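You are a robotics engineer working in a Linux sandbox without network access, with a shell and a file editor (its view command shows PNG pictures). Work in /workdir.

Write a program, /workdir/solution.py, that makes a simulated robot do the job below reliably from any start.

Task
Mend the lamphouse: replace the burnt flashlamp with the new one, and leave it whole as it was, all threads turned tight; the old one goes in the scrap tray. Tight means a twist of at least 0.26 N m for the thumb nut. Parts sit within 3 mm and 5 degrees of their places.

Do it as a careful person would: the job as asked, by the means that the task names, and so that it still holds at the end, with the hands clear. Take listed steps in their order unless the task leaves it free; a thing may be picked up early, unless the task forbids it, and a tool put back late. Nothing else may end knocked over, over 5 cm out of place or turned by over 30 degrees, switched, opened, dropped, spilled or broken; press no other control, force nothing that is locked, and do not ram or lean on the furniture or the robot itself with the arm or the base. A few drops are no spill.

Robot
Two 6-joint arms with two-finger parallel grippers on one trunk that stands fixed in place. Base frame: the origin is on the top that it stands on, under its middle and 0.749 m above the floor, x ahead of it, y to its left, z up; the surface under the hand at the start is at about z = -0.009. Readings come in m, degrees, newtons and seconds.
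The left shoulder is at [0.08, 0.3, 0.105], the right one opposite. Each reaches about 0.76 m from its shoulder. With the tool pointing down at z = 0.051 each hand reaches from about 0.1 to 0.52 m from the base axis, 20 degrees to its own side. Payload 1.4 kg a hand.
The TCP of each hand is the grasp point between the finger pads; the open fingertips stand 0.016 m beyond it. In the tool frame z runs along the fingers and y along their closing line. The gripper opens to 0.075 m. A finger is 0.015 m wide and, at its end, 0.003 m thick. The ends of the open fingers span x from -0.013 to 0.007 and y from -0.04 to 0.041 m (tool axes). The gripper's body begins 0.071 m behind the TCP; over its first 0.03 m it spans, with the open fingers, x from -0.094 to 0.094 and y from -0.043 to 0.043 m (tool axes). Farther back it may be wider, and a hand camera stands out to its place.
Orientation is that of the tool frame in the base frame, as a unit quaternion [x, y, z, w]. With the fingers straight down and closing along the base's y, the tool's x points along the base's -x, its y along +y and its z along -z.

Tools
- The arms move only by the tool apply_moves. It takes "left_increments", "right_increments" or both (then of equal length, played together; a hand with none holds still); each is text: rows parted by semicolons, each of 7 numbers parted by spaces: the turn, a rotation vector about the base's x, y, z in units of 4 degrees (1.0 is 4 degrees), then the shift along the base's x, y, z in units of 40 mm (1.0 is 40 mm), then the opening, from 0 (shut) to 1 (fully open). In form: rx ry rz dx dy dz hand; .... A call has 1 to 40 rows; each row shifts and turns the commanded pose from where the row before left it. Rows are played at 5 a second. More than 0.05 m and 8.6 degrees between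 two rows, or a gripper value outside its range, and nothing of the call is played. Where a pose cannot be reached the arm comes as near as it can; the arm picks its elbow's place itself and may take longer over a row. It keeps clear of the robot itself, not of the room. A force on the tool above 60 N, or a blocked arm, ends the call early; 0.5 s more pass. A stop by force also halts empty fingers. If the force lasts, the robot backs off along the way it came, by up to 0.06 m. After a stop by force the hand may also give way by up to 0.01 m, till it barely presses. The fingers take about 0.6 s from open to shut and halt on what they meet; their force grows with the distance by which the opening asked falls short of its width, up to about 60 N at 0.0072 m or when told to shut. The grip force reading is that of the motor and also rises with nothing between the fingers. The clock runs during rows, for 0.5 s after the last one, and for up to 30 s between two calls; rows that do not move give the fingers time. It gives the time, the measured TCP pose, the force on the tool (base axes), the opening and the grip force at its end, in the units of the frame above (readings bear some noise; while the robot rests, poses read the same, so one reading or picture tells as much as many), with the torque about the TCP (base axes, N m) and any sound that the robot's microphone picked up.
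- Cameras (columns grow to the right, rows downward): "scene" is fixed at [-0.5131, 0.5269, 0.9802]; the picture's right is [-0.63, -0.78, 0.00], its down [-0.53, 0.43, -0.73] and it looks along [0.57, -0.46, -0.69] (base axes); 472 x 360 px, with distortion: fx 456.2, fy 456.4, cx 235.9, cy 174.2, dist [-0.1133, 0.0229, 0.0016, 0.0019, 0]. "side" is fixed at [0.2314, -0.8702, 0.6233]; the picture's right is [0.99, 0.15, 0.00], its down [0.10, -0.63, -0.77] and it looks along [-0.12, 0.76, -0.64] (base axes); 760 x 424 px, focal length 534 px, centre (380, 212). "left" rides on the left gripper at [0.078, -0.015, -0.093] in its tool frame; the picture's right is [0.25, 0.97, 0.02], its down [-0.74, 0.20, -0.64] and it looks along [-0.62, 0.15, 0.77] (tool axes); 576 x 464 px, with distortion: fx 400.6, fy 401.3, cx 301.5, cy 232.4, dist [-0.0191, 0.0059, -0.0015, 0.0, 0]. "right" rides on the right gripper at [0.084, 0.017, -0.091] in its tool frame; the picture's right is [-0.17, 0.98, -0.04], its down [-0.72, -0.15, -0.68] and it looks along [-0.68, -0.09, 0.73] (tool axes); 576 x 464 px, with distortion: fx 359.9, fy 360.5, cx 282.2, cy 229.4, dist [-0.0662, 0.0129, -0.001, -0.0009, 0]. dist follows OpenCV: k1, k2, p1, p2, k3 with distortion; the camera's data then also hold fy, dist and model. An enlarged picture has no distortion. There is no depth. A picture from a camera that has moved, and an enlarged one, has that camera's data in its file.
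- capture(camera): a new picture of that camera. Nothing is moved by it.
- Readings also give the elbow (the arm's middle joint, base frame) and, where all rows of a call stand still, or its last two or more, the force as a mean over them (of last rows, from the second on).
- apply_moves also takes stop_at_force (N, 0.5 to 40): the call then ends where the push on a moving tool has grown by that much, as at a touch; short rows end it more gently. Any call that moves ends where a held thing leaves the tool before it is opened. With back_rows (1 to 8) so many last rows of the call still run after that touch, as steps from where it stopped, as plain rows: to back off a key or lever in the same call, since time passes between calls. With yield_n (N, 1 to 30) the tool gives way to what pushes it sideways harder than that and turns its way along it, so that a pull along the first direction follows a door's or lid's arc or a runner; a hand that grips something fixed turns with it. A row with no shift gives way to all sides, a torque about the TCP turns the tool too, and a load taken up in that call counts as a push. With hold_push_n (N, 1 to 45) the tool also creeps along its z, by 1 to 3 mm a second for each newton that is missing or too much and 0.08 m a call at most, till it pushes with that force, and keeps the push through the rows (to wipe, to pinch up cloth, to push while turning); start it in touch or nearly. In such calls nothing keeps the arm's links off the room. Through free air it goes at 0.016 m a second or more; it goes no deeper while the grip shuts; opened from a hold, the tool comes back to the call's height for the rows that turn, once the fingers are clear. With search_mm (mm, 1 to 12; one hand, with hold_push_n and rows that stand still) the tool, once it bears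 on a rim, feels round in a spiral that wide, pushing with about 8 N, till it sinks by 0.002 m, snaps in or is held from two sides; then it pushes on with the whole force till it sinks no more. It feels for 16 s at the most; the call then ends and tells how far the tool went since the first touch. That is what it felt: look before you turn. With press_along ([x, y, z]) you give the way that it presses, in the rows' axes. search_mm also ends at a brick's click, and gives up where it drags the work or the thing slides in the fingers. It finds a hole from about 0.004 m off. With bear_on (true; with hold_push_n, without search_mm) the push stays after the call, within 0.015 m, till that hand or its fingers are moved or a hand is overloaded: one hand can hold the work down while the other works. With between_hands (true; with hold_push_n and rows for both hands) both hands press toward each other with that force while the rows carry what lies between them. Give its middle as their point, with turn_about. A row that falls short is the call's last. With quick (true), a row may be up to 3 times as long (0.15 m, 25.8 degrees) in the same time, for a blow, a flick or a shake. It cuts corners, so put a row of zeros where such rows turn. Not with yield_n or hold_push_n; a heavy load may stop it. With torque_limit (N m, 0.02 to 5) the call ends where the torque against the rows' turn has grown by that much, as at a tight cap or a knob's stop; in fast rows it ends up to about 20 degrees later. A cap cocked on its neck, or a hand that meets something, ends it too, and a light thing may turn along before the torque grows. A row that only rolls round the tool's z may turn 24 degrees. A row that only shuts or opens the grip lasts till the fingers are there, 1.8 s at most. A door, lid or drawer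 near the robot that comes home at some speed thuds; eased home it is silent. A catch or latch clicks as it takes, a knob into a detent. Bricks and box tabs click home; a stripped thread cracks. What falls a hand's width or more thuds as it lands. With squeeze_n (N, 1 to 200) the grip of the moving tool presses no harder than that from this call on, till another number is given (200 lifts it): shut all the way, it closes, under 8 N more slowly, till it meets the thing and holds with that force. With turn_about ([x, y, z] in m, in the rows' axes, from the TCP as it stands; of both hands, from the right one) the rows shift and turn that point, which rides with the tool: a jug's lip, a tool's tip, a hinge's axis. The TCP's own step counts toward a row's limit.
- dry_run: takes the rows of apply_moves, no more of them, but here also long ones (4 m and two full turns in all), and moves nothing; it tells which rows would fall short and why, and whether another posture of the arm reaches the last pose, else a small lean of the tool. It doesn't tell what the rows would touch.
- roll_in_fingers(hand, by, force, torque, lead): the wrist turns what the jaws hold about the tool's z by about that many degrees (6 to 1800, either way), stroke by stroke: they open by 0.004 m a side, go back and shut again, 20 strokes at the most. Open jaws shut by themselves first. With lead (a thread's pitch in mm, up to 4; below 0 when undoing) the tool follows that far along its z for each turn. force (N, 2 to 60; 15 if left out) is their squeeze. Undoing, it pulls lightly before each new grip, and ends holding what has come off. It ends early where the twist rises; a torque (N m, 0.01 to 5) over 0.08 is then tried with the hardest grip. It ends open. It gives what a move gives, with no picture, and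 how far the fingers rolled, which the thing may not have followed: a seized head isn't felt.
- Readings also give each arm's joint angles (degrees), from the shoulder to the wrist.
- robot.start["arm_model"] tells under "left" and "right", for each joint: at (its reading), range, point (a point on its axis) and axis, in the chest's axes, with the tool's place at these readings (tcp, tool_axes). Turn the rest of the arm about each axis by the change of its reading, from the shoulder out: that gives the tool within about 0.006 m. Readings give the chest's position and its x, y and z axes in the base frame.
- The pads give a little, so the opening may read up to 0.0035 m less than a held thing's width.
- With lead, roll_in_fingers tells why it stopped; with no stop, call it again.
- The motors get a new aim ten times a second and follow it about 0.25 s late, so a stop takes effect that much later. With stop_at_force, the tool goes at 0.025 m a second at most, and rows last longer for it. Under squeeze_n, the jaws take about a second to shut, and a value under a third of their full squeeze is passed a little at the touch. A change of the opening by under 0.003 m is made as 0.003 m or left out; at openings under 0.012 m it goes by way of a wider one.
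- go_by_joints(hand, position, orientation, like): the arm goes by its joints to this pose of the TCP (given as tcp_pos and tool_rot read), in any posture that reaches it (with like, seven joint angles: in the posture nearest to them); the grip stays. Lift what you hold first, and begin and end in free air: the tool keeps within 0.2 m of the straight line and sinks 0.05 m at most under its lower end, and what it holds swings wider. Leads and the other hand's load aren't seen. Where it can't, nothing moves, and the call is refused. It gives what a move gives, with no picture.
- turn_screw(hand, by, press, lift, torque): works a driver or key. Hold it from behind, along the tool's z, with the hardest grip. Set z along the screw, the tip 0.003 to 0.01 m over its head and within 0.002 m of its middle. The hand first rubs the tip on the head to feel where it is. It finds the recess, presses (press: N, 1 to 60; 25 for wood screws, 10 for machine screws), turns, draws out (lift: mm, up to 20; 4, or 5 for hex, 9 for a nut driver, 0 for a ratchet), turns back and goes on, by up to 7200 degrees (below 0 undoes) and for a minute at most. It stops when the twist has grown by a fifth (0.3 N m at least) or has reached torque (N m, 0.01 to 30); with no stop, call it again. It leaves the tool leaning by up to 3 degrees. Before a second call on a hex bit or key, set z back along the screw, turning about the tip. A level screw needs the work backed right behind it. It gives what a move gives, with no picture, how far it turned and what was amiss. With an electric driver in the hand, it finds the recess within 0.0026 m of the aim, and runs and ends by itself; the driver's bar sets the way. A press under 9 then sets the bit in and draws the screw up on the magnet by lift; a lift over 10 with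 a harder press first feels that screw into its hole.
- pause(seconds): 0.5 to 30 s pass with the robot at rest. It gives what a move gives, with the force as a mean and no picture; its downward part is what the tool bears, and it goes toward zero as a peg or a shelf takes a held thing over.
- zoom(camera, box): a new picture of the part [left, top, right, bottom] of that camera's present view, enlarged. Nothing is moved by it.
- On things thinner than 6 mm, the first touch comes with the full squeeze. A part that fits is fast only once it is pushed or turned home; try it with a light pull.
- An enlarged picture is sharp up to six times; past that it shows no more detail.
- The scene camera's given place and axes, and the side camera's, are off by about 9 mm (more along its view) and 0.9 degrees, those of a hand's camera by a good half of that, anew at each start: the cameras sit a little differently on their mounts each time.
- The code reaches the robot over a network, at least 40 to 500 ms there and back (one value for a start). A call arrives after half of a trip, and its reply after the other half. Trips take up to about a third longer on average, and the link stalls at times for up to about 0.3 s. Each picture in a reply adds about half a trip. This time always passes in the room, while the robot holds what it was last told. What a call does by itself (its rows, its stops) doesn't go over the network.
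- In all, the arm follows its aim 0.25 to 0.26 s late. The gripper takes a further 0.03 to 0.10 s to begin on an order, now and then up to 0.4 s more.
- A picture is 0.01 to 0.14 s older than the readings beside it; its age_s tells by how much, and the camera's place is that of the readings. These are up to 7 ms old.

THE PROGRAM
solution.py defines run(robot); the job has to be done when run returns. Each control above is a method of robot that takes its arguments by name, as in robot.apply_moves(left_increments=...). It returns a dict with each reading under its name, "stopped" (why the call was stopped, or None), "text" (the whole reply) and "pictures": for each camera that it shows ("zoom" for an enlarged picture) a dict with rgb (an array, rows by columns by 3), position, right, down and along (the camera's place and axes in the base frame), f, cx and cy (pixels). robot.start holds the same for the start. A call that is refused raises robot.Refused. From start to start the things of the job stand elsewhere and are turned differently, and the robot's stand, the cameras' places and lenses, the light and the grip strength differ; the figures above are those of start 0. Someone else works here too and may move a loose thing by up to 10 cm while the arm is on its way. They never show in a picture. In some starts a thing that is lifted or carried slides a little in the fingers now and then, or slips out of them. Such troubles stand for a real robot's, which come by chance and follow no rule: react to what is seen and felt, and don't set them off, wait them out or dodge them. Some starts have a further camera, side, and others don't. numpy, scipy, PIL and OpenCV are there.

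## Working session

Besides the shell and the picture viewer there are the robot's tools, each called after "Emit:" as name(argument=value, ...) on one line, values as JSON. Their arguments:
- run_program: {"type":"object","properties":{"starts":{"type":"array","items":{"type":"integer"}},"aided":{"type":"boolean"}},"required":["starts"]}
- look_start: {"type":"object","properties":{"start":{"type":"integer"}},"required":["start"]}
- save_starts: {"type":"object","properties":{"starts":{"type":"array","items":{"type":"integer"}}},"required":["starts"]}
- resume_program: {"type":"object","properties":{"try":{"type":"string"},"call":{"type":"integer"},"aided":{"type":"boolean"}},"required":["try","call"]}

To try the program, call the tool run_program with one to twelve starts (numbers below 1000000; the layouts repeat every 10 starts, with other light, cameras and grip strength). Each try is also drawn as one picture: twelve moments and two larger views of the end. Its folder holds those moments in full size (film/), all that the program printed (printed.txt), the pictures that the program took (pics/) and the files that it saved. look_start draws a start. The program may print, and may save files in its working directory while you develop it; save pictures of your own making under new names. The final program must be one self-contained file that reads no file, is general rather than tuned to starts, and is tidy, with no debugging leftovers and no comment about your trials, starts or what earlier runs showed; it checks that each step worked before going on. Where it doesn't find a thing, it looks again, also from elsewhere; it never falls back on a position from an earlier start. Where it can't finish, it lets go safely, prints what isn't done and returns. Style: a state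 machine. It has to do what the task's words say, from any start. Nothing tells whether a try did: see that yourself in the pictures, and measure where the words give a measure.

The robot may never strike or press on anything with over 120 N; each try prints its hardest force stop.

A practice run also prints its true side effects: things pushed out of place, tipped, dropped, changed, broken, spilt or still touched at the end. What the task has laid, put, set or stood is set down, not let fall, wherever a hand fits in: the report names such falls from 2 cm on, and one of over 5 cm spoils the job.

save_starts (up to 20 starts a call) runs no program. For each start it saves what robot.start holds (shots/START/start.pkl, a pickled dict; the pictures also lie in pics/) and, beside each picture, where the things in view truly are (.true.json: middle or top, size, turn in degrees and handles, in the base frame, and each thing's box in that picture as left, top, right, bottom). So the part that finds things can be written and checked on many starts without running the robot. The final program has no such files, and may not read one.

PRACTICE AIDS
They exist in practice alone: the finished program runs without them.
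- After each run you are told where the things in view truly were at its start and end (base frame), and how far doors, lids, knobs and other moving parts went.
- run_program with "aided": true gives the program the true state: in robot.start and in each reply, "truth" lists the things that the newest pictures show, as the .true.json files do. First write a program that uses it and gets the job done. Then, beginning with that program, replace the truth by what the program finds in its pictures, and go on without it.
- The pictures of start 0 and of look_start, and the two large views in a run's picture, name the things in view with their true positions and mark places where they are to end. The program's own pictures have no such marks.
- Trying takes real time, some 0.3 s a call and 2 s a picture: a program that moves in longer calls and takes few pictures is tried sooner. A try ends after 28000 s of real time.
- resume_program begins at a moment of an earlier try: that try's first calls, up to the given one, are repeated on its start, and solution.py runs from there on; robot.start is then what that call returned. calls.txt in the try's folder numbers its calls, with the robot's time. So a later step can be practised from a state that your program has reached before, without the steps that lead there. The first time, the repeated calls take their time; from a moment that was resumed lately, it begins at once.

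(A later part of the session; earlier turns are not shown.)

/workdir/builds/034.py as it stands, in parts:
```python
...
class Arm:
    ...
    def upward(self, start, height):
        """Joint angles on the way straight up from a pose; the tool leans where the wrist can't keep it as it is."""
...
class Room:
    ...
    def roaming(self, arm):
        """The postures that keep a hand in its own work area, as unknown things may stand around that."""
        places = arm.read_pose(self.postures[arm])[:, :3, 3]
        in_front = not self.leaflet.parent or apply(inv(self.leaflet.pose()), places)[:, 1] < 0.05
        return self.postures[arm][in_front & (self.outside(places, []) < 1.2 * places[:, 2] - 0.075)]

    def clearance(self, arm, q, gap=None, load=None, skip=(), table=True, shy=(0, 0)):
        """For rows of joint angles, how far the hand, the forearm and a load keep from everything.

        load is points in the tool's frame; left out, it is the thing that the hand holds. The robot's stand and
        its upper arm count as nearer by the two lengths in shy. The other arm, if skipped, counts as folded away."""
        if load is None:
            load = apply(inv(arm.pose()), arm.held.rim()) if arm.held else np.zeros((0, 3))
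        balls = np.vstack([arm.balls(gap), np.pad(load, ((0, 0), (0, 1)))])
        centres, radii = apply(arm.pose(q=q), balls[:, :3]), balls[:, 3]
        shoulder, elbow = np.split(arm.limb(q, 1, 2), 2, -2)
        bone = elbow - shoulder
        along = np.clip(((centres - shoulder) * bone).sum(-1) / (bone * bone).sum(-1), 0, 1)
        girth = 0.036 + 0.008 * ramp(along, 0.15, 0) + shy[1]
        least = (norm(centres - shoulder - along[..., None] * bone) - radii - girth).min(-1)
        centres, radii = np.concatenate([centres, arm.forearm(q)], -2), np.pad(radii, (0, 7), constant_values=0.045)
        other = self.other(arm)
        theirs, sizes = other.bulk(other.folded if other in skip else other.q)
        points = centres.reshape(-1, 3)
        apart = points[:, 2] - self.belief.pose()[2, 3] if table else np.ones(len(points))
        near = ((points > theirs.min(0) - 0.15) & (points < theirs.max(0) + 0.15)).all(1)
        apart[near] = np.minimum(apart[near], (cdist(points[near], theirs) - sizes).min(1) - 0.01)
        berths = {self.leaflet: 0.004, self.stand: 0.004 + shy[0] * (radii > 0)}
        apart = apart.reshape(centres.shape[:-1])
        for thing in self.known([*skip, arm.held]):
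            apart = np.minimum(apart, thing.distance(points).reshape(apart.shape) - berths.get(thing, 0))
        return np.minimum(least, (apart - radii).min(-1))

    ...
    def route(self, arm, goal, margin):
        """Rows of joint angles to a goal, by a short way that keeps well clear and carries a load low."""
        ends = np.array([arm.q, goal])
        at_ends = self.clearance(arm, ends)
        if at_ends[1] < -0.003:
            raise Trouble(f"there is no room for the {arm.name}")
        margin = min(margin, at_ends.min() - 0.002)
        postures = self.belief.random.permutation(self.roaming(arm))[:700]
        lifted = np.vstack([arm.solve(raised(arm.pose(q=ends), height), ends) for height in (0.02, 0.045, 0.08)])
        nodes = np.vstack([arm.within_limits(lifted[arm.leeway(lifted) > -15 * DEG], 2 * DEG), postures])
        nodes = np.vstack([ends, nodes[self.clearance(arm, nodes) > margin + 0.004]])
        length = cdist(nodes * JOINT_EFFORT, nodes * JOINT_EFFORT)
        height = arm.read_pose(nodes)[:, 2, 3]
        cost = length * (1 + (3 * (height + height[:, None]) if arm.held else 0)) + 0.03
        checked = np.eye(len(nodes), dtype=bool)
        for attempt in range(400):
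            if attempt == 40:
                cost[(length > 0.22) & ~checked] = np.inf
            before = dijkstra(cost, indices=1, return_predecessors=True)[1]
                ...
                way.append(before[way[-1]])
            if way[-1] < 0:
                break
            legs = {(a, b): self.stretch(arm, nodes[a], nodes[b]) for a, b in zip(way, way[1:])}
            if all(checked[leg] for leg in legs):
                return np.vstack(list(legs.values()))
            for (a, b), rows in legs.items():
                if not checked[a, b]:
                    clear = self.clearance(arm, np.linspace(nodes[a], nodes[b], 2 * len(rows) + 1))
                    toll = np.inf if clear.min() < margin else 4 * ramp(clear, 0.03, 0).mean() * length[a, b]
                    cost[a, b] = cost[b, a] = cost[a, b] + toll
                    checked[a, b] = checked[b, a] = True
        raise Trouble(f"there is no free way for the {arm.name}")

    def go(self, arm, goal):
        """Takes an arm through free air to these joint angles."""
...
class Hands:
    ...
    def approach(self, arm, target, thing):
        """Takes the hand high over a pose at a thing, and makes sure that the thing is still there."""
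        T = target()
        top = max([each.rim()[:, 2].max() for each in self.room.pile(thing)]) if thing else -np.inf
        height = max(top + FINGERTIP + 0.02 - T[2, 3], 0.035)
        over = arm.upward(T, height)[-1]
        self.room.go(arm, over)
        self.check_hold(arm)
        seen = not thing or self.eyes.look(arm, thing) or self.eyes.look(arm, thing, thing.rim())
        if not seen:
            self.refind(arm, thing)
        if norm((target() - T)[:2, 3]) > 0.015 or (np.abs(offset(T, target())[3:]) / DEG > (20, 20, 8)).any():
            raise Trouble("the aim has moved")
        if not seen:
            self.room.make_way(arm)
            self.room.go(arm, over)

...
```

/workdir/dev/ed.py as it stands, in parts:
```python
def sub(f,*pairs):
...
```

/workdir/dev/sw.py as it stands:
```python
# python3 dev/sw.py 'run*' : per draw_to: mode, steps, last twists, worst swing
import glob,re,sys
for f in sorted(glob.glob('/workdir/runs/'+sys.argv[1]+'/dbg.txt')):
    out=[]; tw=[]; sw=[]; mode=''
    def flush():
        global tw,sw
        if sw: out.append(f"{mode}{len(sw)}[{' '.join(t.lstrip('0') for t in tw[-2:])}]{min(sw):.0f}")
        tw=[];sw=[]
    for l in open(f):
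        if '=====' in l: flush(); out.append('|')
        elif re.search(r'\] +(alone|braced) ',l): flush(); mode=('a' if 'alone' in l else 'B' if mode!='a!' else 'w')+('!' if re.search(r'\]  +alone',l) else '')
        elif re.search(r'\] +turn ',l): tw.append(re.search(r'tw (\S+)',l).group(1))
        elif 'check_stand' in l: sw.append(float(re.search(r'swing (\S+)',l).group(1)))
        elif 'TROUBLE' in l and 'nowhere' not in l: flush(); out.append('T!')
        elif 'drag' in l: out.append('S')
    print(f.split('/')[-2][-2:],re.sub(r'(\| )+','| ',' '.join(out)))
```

Emit:
run_program(starts=[106,107,108,109,110,111,112,113,114,115,121,122], aided=true)

```text
start 106: the program ran to its end; ended at 1487 s after 952 calls; force stops 0; side effects: none; picture: runs/034_start106/film.png
truly, at the start (base frame, m): lamphouse body middle [0.231, 0.127, 0.038], turned -105.0 degrees; new flashlamp middle [0.25, 0.413, 0.016], turned 79.0 degrees; reflector hood middle [0.231, 0.127, 0.046], turned -105.0 degrees; clamp plate middle [0.231, 0.127, 0.071], turned -105.0 degrees; thumb nut middle [0.254, 0.215, 0.078], turned -105.0 degrees; thumb nut middle [0.208, 0.039, 0.079], turned -126.0 degrees; scrap top [0.189, -0.157, -0.001], turned -94.0 degrees; lamp cradle middle [0.251, 0.412, 0.006], turned -101.0 degrees; leaflet middle [0.395, 0.089, 0.127], turned -101.0 degrees; scrap tray middle [0.189, -0.157, 0.009], turned -94.0 degrees; leaflet middle [0.6, 0.105, 0.127], turned 79.0 degrees; white flat box left front ear middle [0.71, -0.109, -0.004], turned to -0.0 degrees (shut 90.0, open 0.0); grating case middle [0.783, -0.252, 0.008], turned 172.0 degrees; yellow coax plug middle [0.067, -0.513, 0.002], turned -101.0 degrees; white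 tray middle [0.742, -0.517, 0.011], turned 112.0 degrees; white flat box inner wall middle [0.799, -0.185, -0.004], turned to 0.0 degrees (shut 90.0, open 0.0)
truly, at the end (base frame, m): lamphouse body middle [0.229, 0.127, 0.038], turned -105.0 degrees; new flashlamp middle [0.23, 0.127, 0.046], turned -105.0 degrees; reflector hood middle [0.23, 0.127, 0.046], turned -105.0 degrees; clamp plate middle [0.229, 0.128, 0.071], turned -105.0 degrees; thumb nut middle [0.253, 0.215, 0.078], turned -114.0 degrees; thumb nut middle [0.205, 0.039, 0.078], turned 81.0 degrees; burnt flashlamp middle [0.189, -0.156, 0.005], turned -95.0 degrees; scrap top [0.187, -0.157, -0.001], turned -94.0 degrees; yellow coax plug middle [0.067, -0.513, 0.002], turned -101.0 degrees; lamp cradle middle [0.25, 0.413, 0.006], turned -101.0 degrees; yellow coax plug middle [0.057, -0.564, 0.002], turned -101.0 degrees; yellow coax lead middle [-0.04, -0.519, -0.003]; scrap tray middle [0.187, -0.157, 0.009], turned -94.0 degrees
truly, parts that move: white flat box left front ear turns from 90 (shut) to 0 (open) degrees: -0 at the start, -0 to -0 on the way, -0 at the end; white flat box inner wall turns from 90 (shut) to 0 (open) degrees: 0 at the start, 0 to 0 on the way, 0 at the end
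The lamphouse is mended. The thumb nuts took 0.50 and 0.52 N m.
sim 1486.9 calls 952 real 1902 cpu 70

start 107: the program ran to its end; ended at 163 s after 135 calls; force stops 0; side effects: none; picture: runs/034_start107/film.png
truly, at the start (base frame, m): lamphouse body middle [0.135, 0.062, 0.032], turned -102.0 degrees; new flashlamp middle [0.196, 0.397, 0.011], turned 110.0 degrees; reflector hood middle [0.135, 0.062, 0.04], turned -102.0 degrees; clamp plate middle [0.135, 0.062, 0.064], turned -102.0 degrees; thumb nut middle [0.154, 0.147, 0.071], turned -102.0 degrees; thumb nut middle [0.116, -0.024, 0.072], turned 102.0 degrees; scrap top [0.207, -0.234, -0.005], turned -93.0 degrees; lamp cradle middle [0.196, 0.396, 0.001], turned -70.0 degrees; scrap tray middle [0.207, -0.234, 0.005], turned -93.0 degrees; leaflet middle [0.373, 0.061, 0.123], turned -91.0 degrees; leaflet middle [0.573, 0.112, 0.123], turned 89.0 degrees; yellow coax plug middle [0.155, -0.59, -0.002], turned -91.0 degrees; white tray middle [0.773, -0.471, 0.007], turned 89.0 degrees; grating case middle [0.814, -0.25, 0.005], turned 125.0 degrees; yellow coax plug middle [0.154, -0.642, -0.002], turned -91.0 degrees
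truly, at the end (base frame, m): lamphouse body middle [0.135, 0.062, 0.032], turned -102.0 degrees; new flashlamp middle [0.196, 0.397, 0.011], turned 110.0 degrees; reflector hood middle [0.135, 0.062, 0.04], turned -102.0 degrees; clamp plate middle [0.135, 0.062, 0.064], turned -102.0 degrees; thumb nut middle [0.154, 0.147, 0.071], turned -63.0 degrees; thumb nut middle [0.116, -0.024, 0.072], turned 140.0 degrees; scrap top [0.207, -0.234, -0.005], turned -93.0 degrees; lamp cradle middle [0.196, 0.396, 0.001], turned -70.0 degrees; yellow coax plug middle [0.155, -0.59, -0.002], turned -91.0 degrees; yellow coax plug middle [0.154, -0.642, -0.002], turned -91.0 degrees; yellow coax lead middle [0.051, -0.614, -0.007]; scrap tray middle [0.207, -0.234, 0.005], turned -93.0 degrees
truly, parts that move: white flat box left front ear turns from 90 (shut) to 0 (open) degrees: -0 at the start, -0 to -0 on the way, -0 at the end
While trying to take off the second thumb nut: there is no room for the left hand.
While trying to take off the second thumb nut: there is no room for the left hand.
While trying to take off the second thumb nut: there is no room for the left hand.
While trying to take off the second thumb nut: there is no room for the left hand.
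While trying to take off the second thumb nut: there is no room for the left hand.
Not done: take off the second thumb nut; take off the first thumb nut; lift off the clamp plate; lift off the reflector hood; lay the burnt flashlamp in the scrap tray; fit the new flashlamp; fit the reflector hood; fit the clamp plate; screw on the first thumb nut; screw on the second thumb nut; draw the second thumb nut snug; tighten the first thumb nut; tighten the second thumb nut; try both thumb nuts again; look the work over.
sim 162.9 calls 135 real 177 cpu 15

start 108: the program ran to its end; ended at 1608 s after 1392 calls; force stops 0; side effects: none; picture: runs/034_start108/film.png
truly, at the start (base frame, m): lamphouse body middle [0.207, 0.04, 0.037], turned -103.0 degrees; new flashlamp middle [0.285, 0.358, 0.017], turned 132.0 degrees; reflector hood middle [0.207, 0.04, 0.044], turned -103.0 degrees; clamp plate middle [0.207, 0.04, 0.067], turned -103.0 degrees; thumb nut middle [0.226, 0.122, 0.076], turned 125.0 degrees; thumb nut middle [0.187, -0.042, 0.075], turned 174.0 degrees; lamp cradle middle [0.285, 0.358, 0.007], turned -48.0 degrees; scrap tray middle [0.198, -0.227, 0.011], turned -91.0 degrees; leaflet middle [0.381, 0.045, 0.13], turned -96.0 degrees; leaflet middle [0.584, 0.08, 0.13], turned 84.0 degrees; grating case middle [0.807, -0.316, 0.01], turned 129.0 degrees; yellow coax plug middle [0.109, -0.585, 0.004], turned -96.0 degrees; white flat box inner wall middle [0.809, -0.191, -0.002], turned to 0.0 degrees (shut 90.0, open 0.0); white flat box left side middle [0.724, -0.017, -0.002], turned to -0.0 degrees (shut 90.0, open 0.0)
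truly, at the end (base frame, m): lamphouse body middle [0.205, 0.041, 0.037], turned -105.0 degrees; new flashlamp middle [0.204, 0.041, 0.044], turned -105.0 degrees; reflector hood middle [0.206, 0.041, 0.044], turned -105.0 degrees; clamp plate middle [0.204, 0.042, 0.067], turned -105.0 degrees; thumb nut middle [0.226, 0.122, 0.074], turned -151.0 degrees; thumb nut middle [0.183, -0.041, 0.074], turned 33.0 degrees; burnt flashlamp middle [0.197, -0.228, 0.007], turned -90.0 degrees; scrap top [0.198, -0.227, 0.001], turned -91.0 degrees; yellow coax plug middle [0.109, -0.585, 0.004], turned -96.0 degrees; lamp cradle middle [0.282, 0.356, 0.007], turned -48.0 degrees; yellow coax plug middle [0.104, -0.636, 0.004], turned -96.0 degrees; yellow coax lead middle [0.003, -0.6, 0.0]; scrap tray middle [0.198, -0.227, 0.011], turned -91.0 degrees
truly, parts that move: white flat box inner wall turns from 90 (shut) to 0 (open) degrees: 0 at the start, 0 to 0 on the way, 0 at the end; white flat box left side turns from 90 (shut) to 0 (open) degrees: -0 at the start, -0 to -0 on the way, -0 at the end; white flat box left front ear turns from 90 (shut) to 0 (open) degrees: -0 at the start, -0 to -0 on the way, -0 at the end
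While trying to loosen the first thumb nut: the lamphouse doesn't stay put as the first thumb nut is turned.
The lamphouse is mended. The thumb nuts took 0.54 and 0.54 N m.
sim 1607.8 calls 1392 real 2592 cpu 118

start 109: the program ran to its end; ended at 1188 s after 955 calls; force stops 0; side effects: none; picture: runs/034_start109/film.png
truly, at the start (base frame, m): lamphouse body middle [0.236, 0.177, 0.037], turned -107.0 degrees; new flashlamp middle [0.23, 0.421, 0.015], turned 56.0 degrees; reflector hood middle [0.236, 0.177, 0.045], turned -107.0 degrees; clamp plate middle [0.236, 0.177, 0.07], turned -107.0 degrees; thumb nut middle [0.262, 0.264, 0.078], turned 35.0 degrees; thumb nut middle [0.209, 0.09, 0.078], turned 35.0 degrees; scrap top [0.168, -0.105, -0.002], turned -105.0 degrees; lamp cradle middle [0.23, 0.421, 0.005], turned -124.0 degrees; leaflet middle [0.395, 0.125, 0.127], turned -105.0 degrees; scrap tray middle [0.168, -0.105, 0.007], turned -105.0 degrees; white tray middle [0.627, -0.511, 0.008], turned 103.0 degrees; leaflet middle [0.601, 0.127, 0.127], turned 75.0 degrees; grating case middle [0.732, -0.283, 0.008], turned 138.0 degrees; white flat box left front ear middle [0.696, -0.094, -0.005], turned to -0.0 degrees (shut 90.0, open 0.0); white flat box inner wall middle [0.78, -0.175, -0.005], turned to 0.0 degrees (shut 90.0, open 0.0); white flat box wall top middle [0.787, -0.148, -0.005], turned to -0.0 degrees (shut 90.0, open 0.0)
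truly, at the end (base frame, m): lamphouse body middle [0.235, 0.177, 0.037], turned -107.0 degrees; reflector hood middle [0.236, 0.177, 0.045], turned -107.0 degrees; clamp plate middle [0.235, 0.177, 0.07], turned -107.0 degrees; thumb nut middle [0.262, 0.264, 0.077], turned 37.0 degrees; thumb nut middle [0.208, 0.09, 0.077], turned -19.0 degrees; burnt flashlamp middle [0.167, -0.107, 0.004], turned 76.0 degrees; scrap top [0.168, -0.105, -0.002], turned -105.0 degrees; lamp cradle middle [0.228, 0.421, 0.005], turned -124.0 degrees; yellow coax plug middle [0.027, -0.455, 0.001], turned -105.0 degrees; yellow coax plug middle [0.014, -0.505, 0.001], turned -105.0 degrees; scrap tray middle [0.168, -0.105, 0.007], turned -105.0 degrees; leaflet middle [0.395, 0.125, 0.127], turned -105.0 degrees
truly, parts that move: white flat box left front ear turns from 90 (shut) to 0 (open) degrees: -0 at the start, -0 to -0 on the way, -0 at the end; white flat box inner wall turns from 90 (shut) to 0 (open) degrees: 0 at the start, 0 to 0 on the way, 0 at the end; white flat box wall top turns from 90 (shut) to 0 (open) degrees: -0 at the start, -0 to -0 on the way, -0 at the end
The lamphouse is mended. The thumb nuts took 0.54 and 0.65 N m.
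sim 1187.8 calls 955 real 1705 cpu 70

start 110: the program ran to its end; ended at 1554 s after 1181 calls; force stops 0; side effects: none; picture: runs/034_start110/film.png
truly, at the start (base frame, m): lamphouse body middle [0.197, -0.145, 0.033], turned -71.0 degrees; new flashlamp middle [0.114, 0.125, 0.012], turned 58.0 degrees; reflector hood middle [0.197, -0.145, 0.04], turned -71.0 degrees; clamp plate middle [0.197, -0.145, 0.064], turned -71.0 degrees; thumb nut middle [0.169, -0.062, 0.073], turned 103.0 degrees; thumb nut middle [0.226, -0.227, 0.072], turned -31.0 degrees; scrap top [0.269, -0.371, -0.005], turned -78.0 degrees; scrap tray middle [0.269, -0.371, 0.005], turned -78.0 degrees; leaflet middle [0.379, -0.069, 0.124], turned -81.0 degrees; leaflet middle [0.567, 0.015, 0.124], turned 99.0 degrees; lamp cradle middle [0.114, 0.125, 0.001], turned -122.0 degrees; white flat box left lid wing middle [0.705, 0.168, -0.007], turned to 0.0 degrees (shut 90.0, open 0.0); cage parts tray middle [0.528, 0.611, 0.008], turned -81.0 degrees; white flat box lid flap middle [0.782, 0.275, -0.007], turned to 0.0 degrees (shut 90.0, open 0.0); white flat box left back ear middle [0.711, 0.062, -0.007], turned to 0.0 degrees (shut 90.0, open 0.0); white flat box lid middle [0.796, 0.179, -0.007], turned to 0.0 degrees (shut 90.0, open 0.0)
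truly, at the end (base frame, m): lamphouse body middle [0.206, -0.141, 0.033], turned -78.0 degrees; new flashlamp middle [0.206, -0.142, 0.04], turned 102.0 degrees; reflector hood middle [0.206, -0.142, 0.04], turned -78.0 degrees; clamp plate middle [0.206, -0.141, 0.064], turned -79.0 degrees; thumb nut middle [0.188, -0.056, 0.071], turned 49.0 degrees; thumb nut middle [0.223, -0.227, 0.071], turned 139.0 degrees; burnt flashlamp middle [0.268, -0.371, 0.001], turned 102.0 degrees; scrap top [0.268, -0.371, -0.005], turned -78.0 degrees; scrap tray middle [0.268, -0.371, 0.005], turned -78.0 degrees; yellow coax plug middle [0.273, -0.747, -0.002], turned -81.0 degrees; yellow coax lead middle [0.174, -0.788, -0.006]; lamp cradle middle [0.114, 0.125, 0.001], turned -122.0 degrees; yellow coax plug middle [0.281, -0.798, -0.002], turned -81.0 degrees; cage parts tray middle [0.528, 0.611, 0.008], turned -81.0 degrees
truly, parts that move: white flat box left lid wing turns from 90 (shut) to 0 (open) degrees: 0 at the start, 0 to 0 on the way, 0 at the end; white flat box lid flap turns from 90 (shut) to 0 (open) degrees: 0 at the start, 0 to 0 on the way, 0 at the end; white flat box left back ear turns from 90 (shut) to 0 (open) degrees: 0 at the start, 0 to 0 on the way, 0 at the end; white flat box lid turns from 90 (shut) to 0 (open) degrees: 0 at the start, 0 to 0 on the way, 0 at the end; white flat box left front ear turns from 90 (shut) to 0 (open) degrees: -0 at the start, -0 to -0 on the way, -0 at the end
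While trying to tighten the second thumb nut: the lamphouse doesn't stay put as the second thumb nut is turned.
The lamphouse is mended. The thumb nuts took 0.68 and 0.57 N m.
sim 1553.9 calls 1181 real 2326 cpu 149

start 111: the program ran to its end; ended at 1325 s after 1121 calls; force stops 0; side effects: none; picture: runs/034_start111/film.png
truly, at the start (base frame, m): lamphouse body middle [0.182, 0.236, 0.028], turned -112.0 degrees; new flashlamp middle [0.244, 0.429, 0.009], turned 28.0 degrees; reflector hood middle [0.182, 0.236, 0.035], turned -112.0 degrees; clamp plate middle [0.182, 0.236, 0.057], turned -112.0 degrees; thumb nut middle [0.211, 0.309, 0.063], turned -112.0 degrees; thumb nut middle [0.152, 0.163, 0.064], turned 12.0 degrees; scrap top [0.163, -0.085, -0.006], turned -101.0 degrees; leaflet middle [0.378, 0.164, 0.123], turned -102.0 degrees; lamp cradle middle [0.244, 0.428, 0.0], turned -152.0 degrees; leaflet middle [0.584, 0.177, 0.123], turned 78.0 degrees; white tray middle [0.669, -0.435, 0.004], turned 78.0 degrees; scrap tray middle [0.163, -0.085, 0.004], turned -101.0 degrees; grating case middle [0.742, -0.183, 0.004], turned 161.0 degrees; white flat box left front ear middle [0.69, -0.039, -0.008], turned to -0.0 degrees (shut 90.0, open 0.0); white flat box inner wall middle [0.778, -0.117, -0.008], turned to 0.0 degrees (shut 90.0, open 0.0)
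truly, at the end (base frame, m): lamphouse body middle [0.179, 0.237, 0.028], turned -113.0 degrees; new flashlamp middle [0.179, 0.237, 0.035], turned -113.0 degrees; reflector hood middle [0.18, 0.237, 0.035], turned -113.0 degrees; clamp plate middle [0.179, 0.238, 0.056], turned -113.0 degrees; thumb nut middle [0.209, 0.309, 0.063], turned 18.0 degrees; thumb nut middle [0.148, 0.164, 0.063], turned 135.0 degrees; burnt flashlamp middle [0.165, -0.086, 0.0], turned -101.0 degrees; scrap top [0.163, -0.085, -0.006], turned -101.0 degrees; lamp cradle middle [0.243, 0.43, 0.0], turned -152.0 degrees; yellow coax plug middle [0.04, -0.433, -0.002], turned -102.0 degrees; yellow coax plug middle [0.029, -0.483, -0.002], turned -102.0 degrees; yellow coax lead middle [-0.067, -0.437, -0.007]; leaflet middle [0.378, 0.164, 0.123], turned -102.0 degrees; scrap tray middle [0.163, -0.085, 0.004], turned -101.0 degrees
truly, parts that move: white flat box left front ear turns from 90 (shut) to 0 (open) degrees: -0 at the start, -0 to -0 on the way, -0 at the end; white flat box inner wall turns from 90 (shut) to 0 (open) degrees: 0 at the start, 0 to 0 on the way, 0 at the end
The lamphouse is mended. The thumb nuts took 0.50 and 0.56 N m.
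sim 1324.8 calls 1121 real 1953 cpu 75

start 112: the program ran to its end; ended at 1384 s after 1062 calls; force stops 0; side effects: none; picture: runs/034_start112/film.png
truly, at the start (base frame, m): lamphouse body middle [0.153, 0.0, 0.036], turned -82.0 degrees; new flashlamp middle [0.186, 0.252, 0.015], turned 129.0 degrees; reflector hood middle [0.153, 0.0, 0.044], turned -82.0 degrees; clamp plate middle [0.153, 0.0, 0.068], turned -82.0 degrees; thumb nut middle [0.14, 0.089, 0.078], turned -164.0 degrees; thumb nut middle [0.166, -0.088, 0.077], turned 45.0 degrees; scrap top [0.239, -0.321, -0.002], turned -78.0 degrees; lamp cradle middle [0.187, 0.252, 0.004], turned -51.0 degrees; scrap tray middle [0.239, -0.321, 0.007], turned -78.0 degrees; leaflet middle [0.353, -0.034, 0.127], turned -81.0 degrees; leaflet middle [0.541, 0.052, 0.127], turned 99.0 degrees; yellow coax plug middle [0.252, -0.712, 0.001], turned -81.0 degrees; cage parts tray middle [0.443, 0.607, 0.012], turned -112.0 degrees; yellow coax plug middle [0.26, -0.763, 0.001], turned -81.0 degrees; white flat box left lid wing middle [0.677, 0.206, -0.005], turned to 0.0 degrees (shut 90.0, open 0.0); yellow coax lead middle [0.154, -0.754, -0.003]
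truly, at the end (base frame, m): lamphouse body middle [0.147, 0.001, 0.036], turned -86.0 degrees; new flashlamp middle [0.147, 0.001, 0.044], turned 94.0 degrees; reflector hood middle [0.147, 0.001, 0.044], turned -86.0 degrees; clamp plate middle [0.147, 0.002, 0.068], turned -86.0 degrees; thumb nut middle [0.141, 0.09, 0.076], turned -160.0 degrees; thumb nut middle [0.153, -0.088, 0.076], turned -143.0 degrees; burnt flashlamp middle [0.235, -0.322, 0.004], turned -78.0 degrees; scrap top [0.24, -0.321, -0.002], turned -78.0 degrees; scrap tray middle [0.24, -0.321, 0.007], turned -78.0 degrees; lamp cradle middle [0.187, 0.252, 0.004], turned -51.0 degrees; yellow coax plug middle [0.252, -0.712, 0.001], turned -81.0 degrees; yellow coax lead middle [0.154, -0.754, -0.003]; yellow coax plug middle [0.26, -0.763, 0.001], turned -81.0 degrees; cage parts tray middle [0.443, 0.607, 0.012], turned -112.0 degrees; cage plate middle [0.089, 0.856, 0.0], turned -77.0 degrees
truly, parts that move: white flat box left lid wing turns from 90 (shut) to 0 (open) degrees: 0 at the start, 0 to 0 on the way, 0 at the end; white flat box left front ear turns from 90 (shut) to 0 (open) degrees: -0 at the start, -0 to -0 on the way, -0 at the end
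The lamphouse is mended. The thumb nuts took 0.69 and 0.47 N m.
sim 1384.3 calls 1062 real 1816 cpu 92

start 113: the program ran to its end; ended at 1518 s after 1004 calls; force stops 0; side effects: none; picture: runs/034_start113/film.png
truly, at the start (base frame, m): lamphouse body middle [0.16, 0.123, 0.04], turned -100.0 degrees; new flashlamp middle [0.212, 0.374, 0.018], turned 72.0 degrees; reflector hood middle [0.16, 0.123, 0.048], turned -100.0 degrees; clamp plate middle [0.16, 0.123, 0.073], turned -100.0 degrees; thumb nut middle [0.175, 0.213, 0.082], turned 171.0 degrees; thumb nut middle [0.145, 0.033, 0.08], turned -100.0 degrees; scrap top [0.18, -0.135, 0.0], turned -96.0 degrees; lamp cradle middle [0.213, 0.374, 0.007], turned -108.0 degrees; leaflet middle [0.389, 0.102, 0.129], turned -101.0 degrees; scrap tray middle [0.18, -0.135, 0.01], turned -96.0 degrees; leaflet middle [0.595, 0.117, 0.129], turned 79.0 degrees; white flat box left front ear middle [0.703, -0.098, -0.002], turned to -0.0 degrees (shut 90.0, open 0.0); white tray middle [0.67, -0.544, 0.011], turned 52.0 degrees; grating case middle [0.774, -0.256, 0.011], turned -160.0 degrees; yellow coax plug middle [0.057, -0.498, 0.003], turned -101.0 degrees; white flat box inner wall middle [0.792, -0.174, -0.002], turned to 0.0 degrees (shut 90.0, open 0.0)
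truly, at the end (base frame, m): lamphouse body middle [0.16, 0.123, 0.04], turned -99.0 degrees; new flashlamp middle [0.16, 0.123, 0.048], turned -99.0 degrees; reflector hood middle [0.16, 0.123, 0.048], turned -100.0 degrees; clamp plate middle [0.161, 0.124, 0.073], turned -99.0 degrees; thumb nut middle [0.175, 0.213, 0.08], turned -171.0 degrees; thumb nut middle [0.145, 0.033, 0.08], turned -82.0 degrees; burnt flashlamp middle [0.18, -0.135, 0.007], turned -96.0 degrees; scrap top [0.179, -0.134, 0.0], turned -96.0 degrees; yellow coax plug middle [0.057, -0.498, 0.003], turned -101.0 degrees; lamp cradle middle [0.212, 0.374, 0.007], turned -108.0 degrees; yellow coax plug middle [0.047, -0.549, 0.003], turned -101.0 degrees; yellow coax lead middle [-0.05, -0.503, -0.001]; scrap tray middle [0.179, -0.134, 0.01], turned -96.0 degrees; leaflet middle [0.389, 0.102, 0.129], turned -101.0 degrees
truly, parts that move: white flat box left front ear turns from 90 (shut) to 0 (open) degrees: -0 at the start, -0 to -0 on the way, -0 at the end; white flat box inner wall turns from 90 (shut) to 0 (open) degrees: 0 at the start, 0 to 0 on the way, 0 at the end; white flat box left lid wing turns from 90 (shut) to 0 (open) degrees: 0 at the start, 0 to 0 on the way, 0 at the end
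While trying to screw on the first thumb nut: the aim has moved.
The lamphouse is mended. The thumb nuts took 0.57 and 0.59 N m.
sim 1517.5 calls 1004 real 2088 cpu 90

start 114: the program ran to its end; ended at 1187 s after 963 calls; force stops 0; side effects: none; picture: runs/034_start114/film.png
truly, at the start (base frame, m): 
truly, at the end (base frame, m): lamphouse body middle [0.217, 0.112, 0.035], turned -97.0 degrees; reflector hood middle [0.217, 0.113, 0.042], turned -97.0 degrees; clamp plate middle [0.217, 0.111, 0.064], turned -97.0 degrees; thumb nut middle [0.226, 0.192, 0.07], turned 95.0 degrees; thumb nut middle [0.208, 0.031, 0.07], turned 20.0 degrees; burnt flashlamp middle [0.188, -0.207, 0.006], turned -94.0 degrees; scrap top [0.189, -0.206, 0.0], turned -94.0 degrees; yellow coax plug middle [0.076, -0.575, 0.003], turned -100.0 degrees; lamp cradle middle [0.275, 0.338, 0.006], turned -102.0 degrees; yellow coax plug middle [0.067, -0.626, 0.003], turned -100.0 degrees; yellow coax lead middle [-0.03, -0.583, -0.001]; scrap tray middle [0.189, -0.206, 0.009], turned -94.0 degrees
The lamphouse is mended. The thumb nuts took 0.59 and 0.64 N m.
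sim 1186.9 calls 963 real 1583 cpu 74

start 115: the program ran to its end; ended at 1475 s after 1131 calls; force stops 0; side effects: none; picture: runs/034_start115/film.png
truly, at the start (base frame, m): lamphouse body middle [0.186, 0.088, 0.034], turned -91.0 degrees; new flashlamp middle [0.187, 0.361, 0.015], turned 99.0 degrees; reflector hood middle [0.186, 0.089, 0.041], turned -91.0 degrees; clamp plate middle [0.186, 0.089, 0.063], turned -91.0 degrees; thumb nut middle [0.188, 0.169, 0.069], turned -91.0 degrees; thumb nut middle [0.185, 0.008, 0.07], turned 151.0 degrees; scrap top [0.206, -0.189, 0.0], turned -92.0 degrees; lamp cradle middle [0.187, 0.361, 0.005], turned -81.0 degrees; scrap tray middle [0.206, -0.189, 0.01], turned -92.0 degrees; leaflet middle [0.378, 0.084, 0.128], turned -92.0 degrees; leaflet middle [0.579, 0.13, 0.128], turned 88.0 degrees; yellow coax plug middle [0.144, -0.561, 0.003], turned -92.0 degrees; white flat box left front ear middle [0.72, -0.065, -0.003], turned to -0.0 degrees (shut 90.0, open 0.0); white tray middle [0.765, -0.458, 0.011], turned 88.0 degrees
truly, at the end (base frame, m): lamphouse body middle [0.186, 0.088, 0.034], turned -91.0 degrees; new flashlamp middle [0.186, 0.088, 0.041], turned -91.0 degrees; reflector hood middle [0.186, 0.089, 0.041], turned -91.0 degrees; clamp plate middle [0.186, 0.088, 0.063], turned -91.0 degrees; thumb nut middle [0.187, 0.169, 0.069], turned -30.0 degrees; thumb nut middle [0.184, 0.008, 0.069], turned 135.0 degrees; burnt flashlamp middle [0.204, -0.183, 0.006], turned -93.0 degrees; scrap top [0.203, -0.189, 0.0], turned -92.0 degrees; yellow coax plug middle [0.144, -0.561, 0.003], turned -92.0 degrees; lamp cradle middle [0.184, 0.361, 0.005],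 turned -81.0 degrees; yellow coax plug middle [0.142, -0.613, 0.003], turned -92.0 degrees; yellow coax lead middle [0.04, -0.583, -0.002]; scrap tray middle [0.203, -0.189, 0.01], turned -92.0 degrees; leaflet middle [0.378, 0.084, 0.128], turned -92.0 degrees
truly, parts that move: white flat box left front ear turns from 90 (shut) to 0 (open) degrees: -0 at the start, -0 to -0 on the way, -0 at the end
While trying to tighten the first thumb nut: the lamphouse doesn't stay put as the first thumb nut is turned.
The lamphouse is mended. The thumb nuts took 0.70 and 0.59 N m.
sim 1475.4 calls 1131 real 2156 cpu 116

start 121: the program ran to its end; ended at 1392 s after 1132 calls; force stops 0; side effects: none; picture: runs/034_start121/film.png
truly, at the start (base frame, m): lamphouse body middle [0.182, 0.236, 0.028], turned -112.0 degrees; new flashlamp middle [0.244, 0.429, 0.009], turned 28.0 degrees; reflector hood middle [0.182, 0.236, 0.035], turned -112.0 degrees; clamp plate middle [0.182, 0.236, 0.057], turned -112.0 degrees; thumb nut middle [0.211, 0.309, 0.063], turned -112.0 degrees; thumb nut middle [0.152, 0.163, 0.064], turned 12.0 degrees; scrap top [0.163, -0.085, -0.006], turned -101.0 degrees; leaflet middle [0.378, 0.164, 0.123], turned -102.0 degrees; lamp cradle middle [0.244, 0.428, 0.0], turned -152.0 degrees; leaflet middle [0.584, 0.177, 0.123], turned 78.0 degrees; white tray middle [0.669, -0.435, 0.004], turned 78.0 degrees; scrap tray middle [0.163, -0.085, 0.004], turned -101.0 degrees; grating case middle [0.742, -0.183, 0.004], turned 161.0 degrees; white flat box left front ear middle [0.69, -0.039, -0.008], turned to -0.0 degrees (shut 90.0, open 0.0); white flat box inner wall middle [0.778, -0.117, -0.008], turned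 to 0.0 degrees (shut 90.0, open 0.0)
truly, at the end (base frame, m): lamphouse body middle [0.18, 0.237, 0.028], turned -113.0 degrees; new flashlamp middle [0.18, 0.238, 0.035], turned -113.0 degrees; reflector hood middle [0.181, 0.238, 0.035], turned -113.0 degrees; clamp plate middle [0.181, 0.237, 0.056], turned -114.0 degrees; thumb nut middle [0.212, 0.31, 0.063], turned 88.0 degrees; thumb nut middle [0.149, 0.165, 0.062], turned -58.0 degrees; burnt flashlamp middle [0.167, -0.09, 0.0], turned -102.0 degrees; scrap top [0.163, -0.085, -0.006], turned -101.0 degrees; lamp cradle middle [0.244, 0.428, 0.0], turned -152.0 degrees; yellow coax plug middle [0.029, -0.483, -0.002], turned -102.0 degrees; yellow coax lead middle [-0.067, -0.437, -0.007]; leaflet middle [0.378, 0.164, 0.123], turned -102.0 degrees; scrap tray middle [0.163, -0.085, 0.004], turned -101.0 degrees
truly, parts that move: white flat box left front ear turns from 90 (shut) to 0 (open) degrees: -0 at the start, -0 to -0 on the way, -0 at the end; white flat box inner wall turns from 90 (shut) to 0 (open) degrees: 0 at the start, 0 to 0 on the way, 0 at the end; white flat box left lid wing turns from 90 (shut) to 0 (open) degrees: 0 at the start, 0 to 0 on the way, 0 at the end
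While trying to screw on the second thumb nut: the aim has moved.
The lamphouse is mended. The thumb nuts took 0.48 and 0.47 N m.
sim 1392.0 calls 1132 real 1915 cpu 91

start 122: the program ran to its end; ended at 1765 s after 1257 calls; force stops 0; side effects: none; picture: runs/034_start122/film.png
truly, at the start (base frame, m): lamphouse body middle [0.153, 0.0, 0.036], turned -82.0 degrees; new flashlamp middle [0.186, 0.252, 0.015], turned 129.0 degrees; reflector hood middle [0.153, 0.0, 0.044], turned -82.0 degrees; clamp plate middle [0.153, 0.0, 0.068], turned -82.0 degrees; thumb nut middle [0.14, 0.089, 0.078], turned -164.0 degrees; thumb nut middle [0.166, -0.088, 0.077], turned 45.0 degrees; scrap top [0.239, -0.321, -0.002], turned -78.0 degrees; lamp cradle middle [0.187, 0.252, 0.004], turned -51.0 degrees; scrap tray middle [0.239, -0.321, 0.007], turned -78.0 degrees; leaflet middle [0.353, -0.034, 0.127], turned -81.0 degrees; leaflet middle [0.541, 0.052, 0.127], turned 99.0 degrees; yellow coax plug middle [0.252, -0.712, 0.001], turned -81.0 degrees; cage parts tray middle [0.443, 0.607, 0.012], turned -112.0 degrees; yellow coax plug middle [0.26, -0.763, 0.001], turned -81.0 degrees; white flat box left lid wing middle [0.677, 0.206, -0.005], turned to 0.0 degrees (shut 90.0, open 0.0); yellow coax lead middle [0.154, -0.754, -0.003]
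truly, at the end (base frame, m): lamphouse body middle [0.152, 0.0, 0.036], turned -82.0 degrees; new flashlamp middle [0.152, 0.001, 0.044], turned 98.0 degrees; reflector hood middle [0.152, 0.0, 0.044], turned -82.0 degrees; clamp plate middle [0.153, 0.0, 0.068], turned -82.0 degrees; thumb nut middle [0.14, 0.088, 0.076], turned -134.0 degrees; thumb nut middle [0.165, -0.088, 0.076], turned 140.0 degrees; burnt flashlamp middle [0.238, -0.322, 0.004], turned -78.0 degrees; scrap top [0.233, -0.324, -0.002], turned -78.0 degrees; scrap tray middle [0.233, -0.324, 0.007], turned -78.0 degrees; lamp cradle middle [0.186, 0.252, 0.004], turned -51.0 degrees; yellow coax plug middle [0.252, -0.712, 0.001], turned -81.0 degrees; yellow coax lead middle [0.154, -0.754, -0.003]; yellow coax plug middle [0.26, -0.763, 0.001], turned -81.0 degrees; cage parts tray middle [0.443, 0.607, 0.012], turned -112.0 degrees; cage plate middle [0.089, 0.856, 0.0], turned -77.0 degrees
truly, parts that move: white flat box left lid wing turns from 90 (shut) to 0 (open) degrees: 0 at the start, 0 to 0 on the way, 0 at the end; white flat box lid flap turns from 90 (shut) to 0 (open) degrees: 0 at the start, 0 to 0 on the way, 0 at the end; white flat box left front ear turns from 90 (shut) to 0 (open) degrees: -0 at the start, -0 to -0 on the way, -0 at the end
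While trying to tighten the first thumb nut: the lamphouse doesn't stay put as the first thumb nut is turned.
While trying to tighten the first thumb nut: the lamphouse doesn't stay put as the first thumb nut is turned.
The lamphouse is mended. The thumb nuts took 0.52 and 0.62 N m.
sim 1764.4 calls 1257 real 2692 cpu 136
```

```bash
cd /workdir; cat > /tmp/e.py <<'E'
exec(open('/workdir/dev/ed.py').read())
sub('60','''by a short way that keeps well clear and carries a load low."""
        ends = np.array([arm.q, goal])
        at_ends = self.clearance(arm, ends)
''','''by a short way that keeps well clear and carries a load low.

        Where an end lies nearer than the margin to a thing, or to the robot, the way may come as near to those."""
        ends = np.array([arm.q, goal])
        at_ends = self.clearance(arm, ends, shy=(-1, -1))
''','''        postures = self.belief.random.permutation(self.roaming(arm))[:700]
''','''        shy = 2 * [min(self.clearance(arm, ends).min() - 0.002 - margin, 0)]
        postures = self.belief.random.permutation(self.roaming(arm))[:700]
''','self.clearance(arm, nodes) >','self.clearance(arm, nodes, shy=shy) >',
'2 * len(rows) + 1))','2 * len(rows) + 1), shy=shy)','+ shy[1]','+ shy[1] * (radii > 0)')
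sub('80','''        over = arm.upward(T, height)[-1]
        self.room.go(arm, over)
''','''        low, *_, over = arm.upward(T, height)
        try:
            self.room.go(arm, over)
        except Trouble:
            self.mishaps.append((arm, low))
            raise
''','low, *_, over = arm.upward(T, height)','low, over = arm.upward(T, height)[[0, -1]]')
E
python3 /tmp/e.py; cat src/70_eyes.py; grep -n "class Belief" -A40 src/40_belief.py | head -70
```

```text
# ----------------------------------------------------------------------------- finding and watching things

OVERVIEW = np.array([42, -15, 76, 85, 90, 0]) * DEG
SPARSE = np.s_[35:-25:8, 35:-35:8]
ANYWHERE = spread((60, 60, 0.2), (0.1, 0.1, 10))
PROPPED = spread((60, 60, 8), (8, 6, 10))


def surroundings(points):
    return np.vstack([points + 0.012 * way for way in (EX, -EX, EY, -EY, -2 * EZ)])


class Eyes:
    """Finds things, and keeps what is believed of them true to the pictures."""

    def __init__(self, room):
        self.room, self.belief = room, room.belief
        self.bare = np.zeros(CHART.shape[:2], bool)
        self.vantages = {arm: [] for arm in room.arms}
        self.acquainted = []

    def match(self, picture, camera, things, within=0.05):
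        return self.belief.match(picture, camera, things, self.room.screens(things), within)

    def fit(self, picture, camera, thing, least=0.55):
        """Fits a thing's pile, allowing for more and more movement. Gives the accepted match, or None."""
        lowest, before, best = thing.lowest(), (self.belief.x, self.belief.P), None
        for slip, toll in ((0.1, 0), (3, 0.15), (10, 0.3)):
            if lowest is self.room.tray:
                self.belief.loosen(lowest.size, [0.004 * slip, 0.004 * slip, 0])
            if lowest.parent is self.belief:
                lowest.doubt((slip, slip, 0), (0, 0, 0.6 * slip))
            else:
                lowest.doubt((2 * slip, 0.1, slip), (0.3, 2 * slip, 0.2))
            match = self.match(picture, camera, self.room.pile(thing))
            self.belief.x, self.belief.P = before
            if match.good(least) and (best is None or match.beats(best, toll)):
                best = match
            if match.good(0.75) and match.surprise < 4:
                break
        if best:
            best.accept()
        return best

    def look(self, arm, thing=None, around=None):
        """Looks from where the hand is at its load and at a thing. Tells whether that was seen."""
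        picture, match = arm.camera.shoot(around), None
        for each in [each for each in (arm.held, thing) if each]:
            match = self.fit(picture, arm.camera, each)
        return bool(match) and match.share(thing or arm.held) > 0.45

    def glance(self, arm):
        """Looks at all that stands in view, and notes where the table is bare."""
        view = View(self.room, arm.camera)
        for thing in (self.room.body, self.room.cradle, self.room.tray, self.room.leaflet):
            if thing.parent:
                match = self.match(view.picture, arm.camera, self.room.pile(thing))
                if match.good(0.65) and match.merit() > 4:
                    match.accept()
        self.bare |= view.bare()

    def measure_fingers(self, arm):
        """Learns from the fingers' outlines how the camera sits on the hand."""
        for gap in (0, OPEN):
            arm.grip(gap)
            match = self.match(arm.camera.shoot(), arm.camera, [arm])
            if match.good(0.5):
                match.accept()

    def overview(self):
        """Raises both hands above everything, and takes pictures from there and from the room."""
        for arm in self.room.arms:
            if self.room.leaflet.parent:
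                self.room.go(arm, OVERVIEW)
            else:
                risen = np.concatenate([arm.q[:1], OVERVIEW[1:]])
                arm.follow(np.vstack([self.room.stretch(arm, arm.q, risen), self.room.stretch(arm, risen, OVERVIEW)]))
        return [View(self.room, owner.camera) for owner in (*self.room.arms, self.room)]

    def take_vantage(self, arm, points, weights=1.0):
        """Takes a hand to a new place from where its camera sees these points well."""
        self.room.make_way(arm)
        postures = self.room.roaming(arm)
        postures = postures[arm.read_pose(postures)[:, 2, 3] > 0.135]
        camera = arm.camera.pose(q=postures)
        local = apply(inv(camera), points)
        pixels = arm.camera.lens.project(local)
        seen = arm.camera.lens.shows(pixels, 25) & (local[..., 2] > 0.05)
        seen[seen] = ~self.room.blind_spots(arm)[tuple(pixels[seen].astype(int).T[::-1])]
        worth = seen * weights * (0.3 + ramp(norm(local), 0.6, 0.2))
        worth /= worth.sum(1).max() + 1e-9
        cost = 0.5 * norm((postures - arm.q) * JOINT_EFFORT)
        for earlier in self.vantages[arm][-3:]:
            cost += 0.6 * ramp(norm(offset(earlier, camera) * (1, 1, 1, 0.1, 0.1, 0.1)), 0.16, 0)
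        some = np.argsort(cost - worth.sum(1))[:200]
        some = some[self.room.clearance(arm, postures[some]) > (0.02 if self.vantages[arm] else 0.03)][:30]
        if not len(some):
            raise Trouble(f"the {arm.name} has no place to look from")
        for k in some:
            screens = [(thing.solid, inv(camera[k]) @ thing.placed()) for thing in self.room.known([arm.held])]
            worth[k] *= first_hit(screens, unit(local[k]))[0] > norm(local[k]) - 0.04
        best = some[np.argmin(cost[some] - worth[some].sum(1))]
        self.room.go(arm, postures[best])
        self.vantages[arm].append(camera[best])

    def inspect(self, arm, thing):
        """Looks at a thing from near by, and from a second place if need be."""
        for _ in range(2):
            self.take_vantage(arm, thing.rim(0.04))
            if self.look(arm, thing):
                self.glance(arm)
                return True
        return False

    def acquaint(self, arm):
        """Learns an arm's errors by looking at the lamphouse from several sides."""
        if arm not in self.acquainted:
            for _ in range(3):
                if not self.inspect(arm, self.room.body):
                    self.find(self.room.body)
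            self.acquainted.append(arm)

    def suppose(self, thing, place, rest):
        yaw, thing.tilt = rest
        thing.put(self.belief, place @ spin(EZ, yaw), ANYWHERE)

    def try_rests(self, view, thing, place):
        """A match for each way in which a thing can lie at a place on the table."""
        for rest in thing.rests:
            self.suppose(thing, place, rest)
            yield self.match(view.picture, view.camera, self.room.pile(thing), within=0.018)

    def spot(self, views, thing, wrong=()):
        """Puts a thing where the pictures show it best. Gives the view that does, or None."""
        found = []
        for score, place, view in [(*guess, view) for view in views for guess in view.guesses(thing)]:
            self.suppose(thing, place, thing.rests[0])
            if all(norm((place - T)[:2, 3]) > 0.03 for T in wrong) and self.room.likely(thing):
                found += [(score + match.share(), place, rest, match, view)
                          for rest, match in zip(thing.rests, self.try_rests(view, thing, place)) if match.good(0.35)]
        if not found:
            thing.parent = None
            return None
        _, place, rest, match, view = max(found, key=lambda each: each[0])
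        self.suppose(thing, place, rest)
        match.accept()
        return view

    def close_view(self, arm, part):
        self.take_vantage(arm, part.rim(0.04))
        return View(self.room, arm.camera, surroundings(part.rim()))

    def lying(self, arm, part, place):
        """Makes out from several sides which way up a part lies on the table. Tells whether it is seen to."""
        merits, shares = 0, []
        for _ in range(3):
            matches = list(self.try_rests(self.close_view(arm, part), part, place))
            merits = merits + np.array([match.merit() for match in matches])
            shares.append([match.share() for match in matches])
            best = merits.argmax()
            self.suppose(part, place, part.rests[best])
            if matches[best].good(0.35):
                matches[best].accept()
        return np.median(shares, 0)[best] > 0.55

    def propped(self, arm, part, place):
        """Makes out how a part lies with one end up on something. Tells whether several views agree on it."""
        view, found, part.tilt = self.close_view(arm, part), [], 0
        for T in place @ spin(EY, np.arange(-24, 25, 8) * DEG):
            part.put(self.belief, raised(T, -apply(T, part.solid.corners)[:, 2].min()), PROPPED)
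            found.append((self.match(view.picture, arm.camera, [part], within=0.025), part.base))
        match, part.base = max(found, key=lambda each: each[0].merit())
        if match.good(0.55):
            match.accept()
        return match.good(0.55) and self.inspect(arm, part) and self.inspect(arm, part)

    def study(self, arm, thing):
        """Makes out how a thing lies where it is supposed. Tells whether it is seen there."""
        if thing is self.room.body or not isinstance(thing, Part) or thing.parent is not self.belief:
            return self.inspect(arm, thing)
        place = flat(apply(thing.pose(), thing.middle()) * (1, 1, 0) + thing.lift(), bearing(thing.pose()[:, 0]))
        lying = self.lying(arm, thing, place)
        if thing in self.room.nuts or self.room.elbow_room(thing) > (-0.001 if lying else 0.02):
            return lying
        return self.propped(arm, thing, place)

    def nearest_arm(self, point):
        return min(self.room.arms, key=lambda arm: norm(point - arm.base) + (0.2 if arm.held else 0))

    def find(self, thing):
        """Seeks a thing on the table, most of all around where it was, till a close look confirms it."""
        places = apply(self.belief.pose(), CHART[SPARSE].reshape(-1, 3))
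        if thing.parent is None:
            unseen = (1.1 - self.bare[SPARSE].ravel()) * np.exp(-((places[:, 0] - 0.2) / 0.12) ** 2)
            unseen *= np.min([other.distance(places) for other in self.room.known()], 0) > 0.02
        else:
            unseen = 0.02 + np.exp(-(norm((places - thing.pose()[:3, 3])[:, :2]) / 0.12) ** 2)
            thing.heading = bearing(thing.pose()[:, 0])
        wrong = []
        for attempt in range(8):
            thing.parent = None
            if attempt == 2:
                views = self.overview()
            else:
                arm = self.nearest_arm(places[np.argmax((cdist(places, places) < 0.15) @ unseen)])
                self.take_vantage(arm, places, unseen)
                views = [View(self.room, arm.camera), View(self.room, self.room.camera, places[unseen > unseen.mean()])]
                unseen *= 1 - 0.8 * views[0].chart(0.01)[1][SPARSE].ravel()
            if self.spot(views, thing, wrong):
                if self.study(self.nearest_arm(thing.pose()[:3, 3]), thing):
                    return
                wrong.append(thing.base)
        thing.parent = None
        raise Trouble(f"the {thing.name} is nowhere to be seen")

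    def survey(self):
        """Finds the leaflet, the lamphouse, the tray and the cradle."""
        room = self.room
        if not room.body.parent:
            for arm in room.arms:
                self.measure_fingers(arm)
            views = self.overview()
            for thing in (room.leaflet, room.body, room.tray, room.cradle):
                thing.parent = None
                first = self.spot(views, thing)
                for view in [view for view in views if first and view is not first]:
                    match = self.match(view.picture, view.camera, room.pile(thing))
                    if match.good(0.6) and match.merit() > 4:
                        match.accept()
            for view in views:
                self.bare |= view.bare()
        for thing in (room.body, room.tray, room.cradle):
            if not (thing.parent and self.inspect(self.nearest_arm(thing.pose()[:3, 3]), thing)):
                self.find(thing)


3:class Belief:
4-    """One Kalman filter over the errors of arms and cameras, the parts' scale and the things' poses."""
5-
6-    def __init__(self):
7-        self.x, self.P = np.zeros(0), np.zeros((0, 0))
8-        self.random = np.random.default_rng(0)
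9-        self.table_slot = self.add([0.008])
10-
11-    def add(self, sigma):
12-        slot = slice(len(self.x), len(self.x) + len(sigma))
13-        self.x, self.P = np.pad(self.x, (0, len(sigma))), np.pad(self.P, (0, len(sigma)))
14-        self.loosen(slot, sigma)
15-        return slot
16-
17-    def loosen(self, slot, sigma, keep=1.0):
18-        """Keeps that share of what is known of a slot, and adds doubt."""
19-        self.x, self.P = self.x.copy(), self.P.copy()
20-        self.x[slot] *= keep
21-        self.P[slot] *= keep
22-        self.P[:, slot] *= keep
23-        self.P[slot, slot] += np.diag(np.square(sigma))
24-
25-    def value(self, slot, x=None):
26-        return (self.x if x is None else x)[..., slot]
27-
28-    def pose(self, x=None):
29-        """The frame of the table's top."""
30-        return pose(EZ * (self.value(self.table_slot, x) - 0.007))
31-
32-    def match(self, picture, camera, things, screens, within):
33-        """Fits the things' edges to those within that distance. Nothing is believed until the Match is accepted."""
34-        def seen(x, which):
35-            back = inv(camera.pose(x))
36-            return np.array([back @ thing.placed(x) for thing in which])
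37-
38-        def outlines(x):
39-            placed = list(zip([thing.solid for thing in things + screens], seen(x, things + screens)))
40-            return [Outline(picture, solid, T, placed) for solid, T in placed[:len(things)]]
41-
42-        root = np.linalg.cholesky(self.P + 1e-14 * np.eye(len(self.x)))
43-        z, reach = np.zeros(len(self.x)), None
```

```bash
cd /workdir; python3 dev/sw.py '034_start122*' | cut -c1-260 | tail -32
```

```text
22 | a4[-0.11 -0.14]-0 | a4[-0.15 -0.17]-0 | a42[.23 .27]-0 | a23[-0.04 -0.07]-0 T! | T! | B30[.40 .47]-0 | B10[.43 .42]-0 | B3[.30 .62]-0 B4[.47 .52]-0 | |
```

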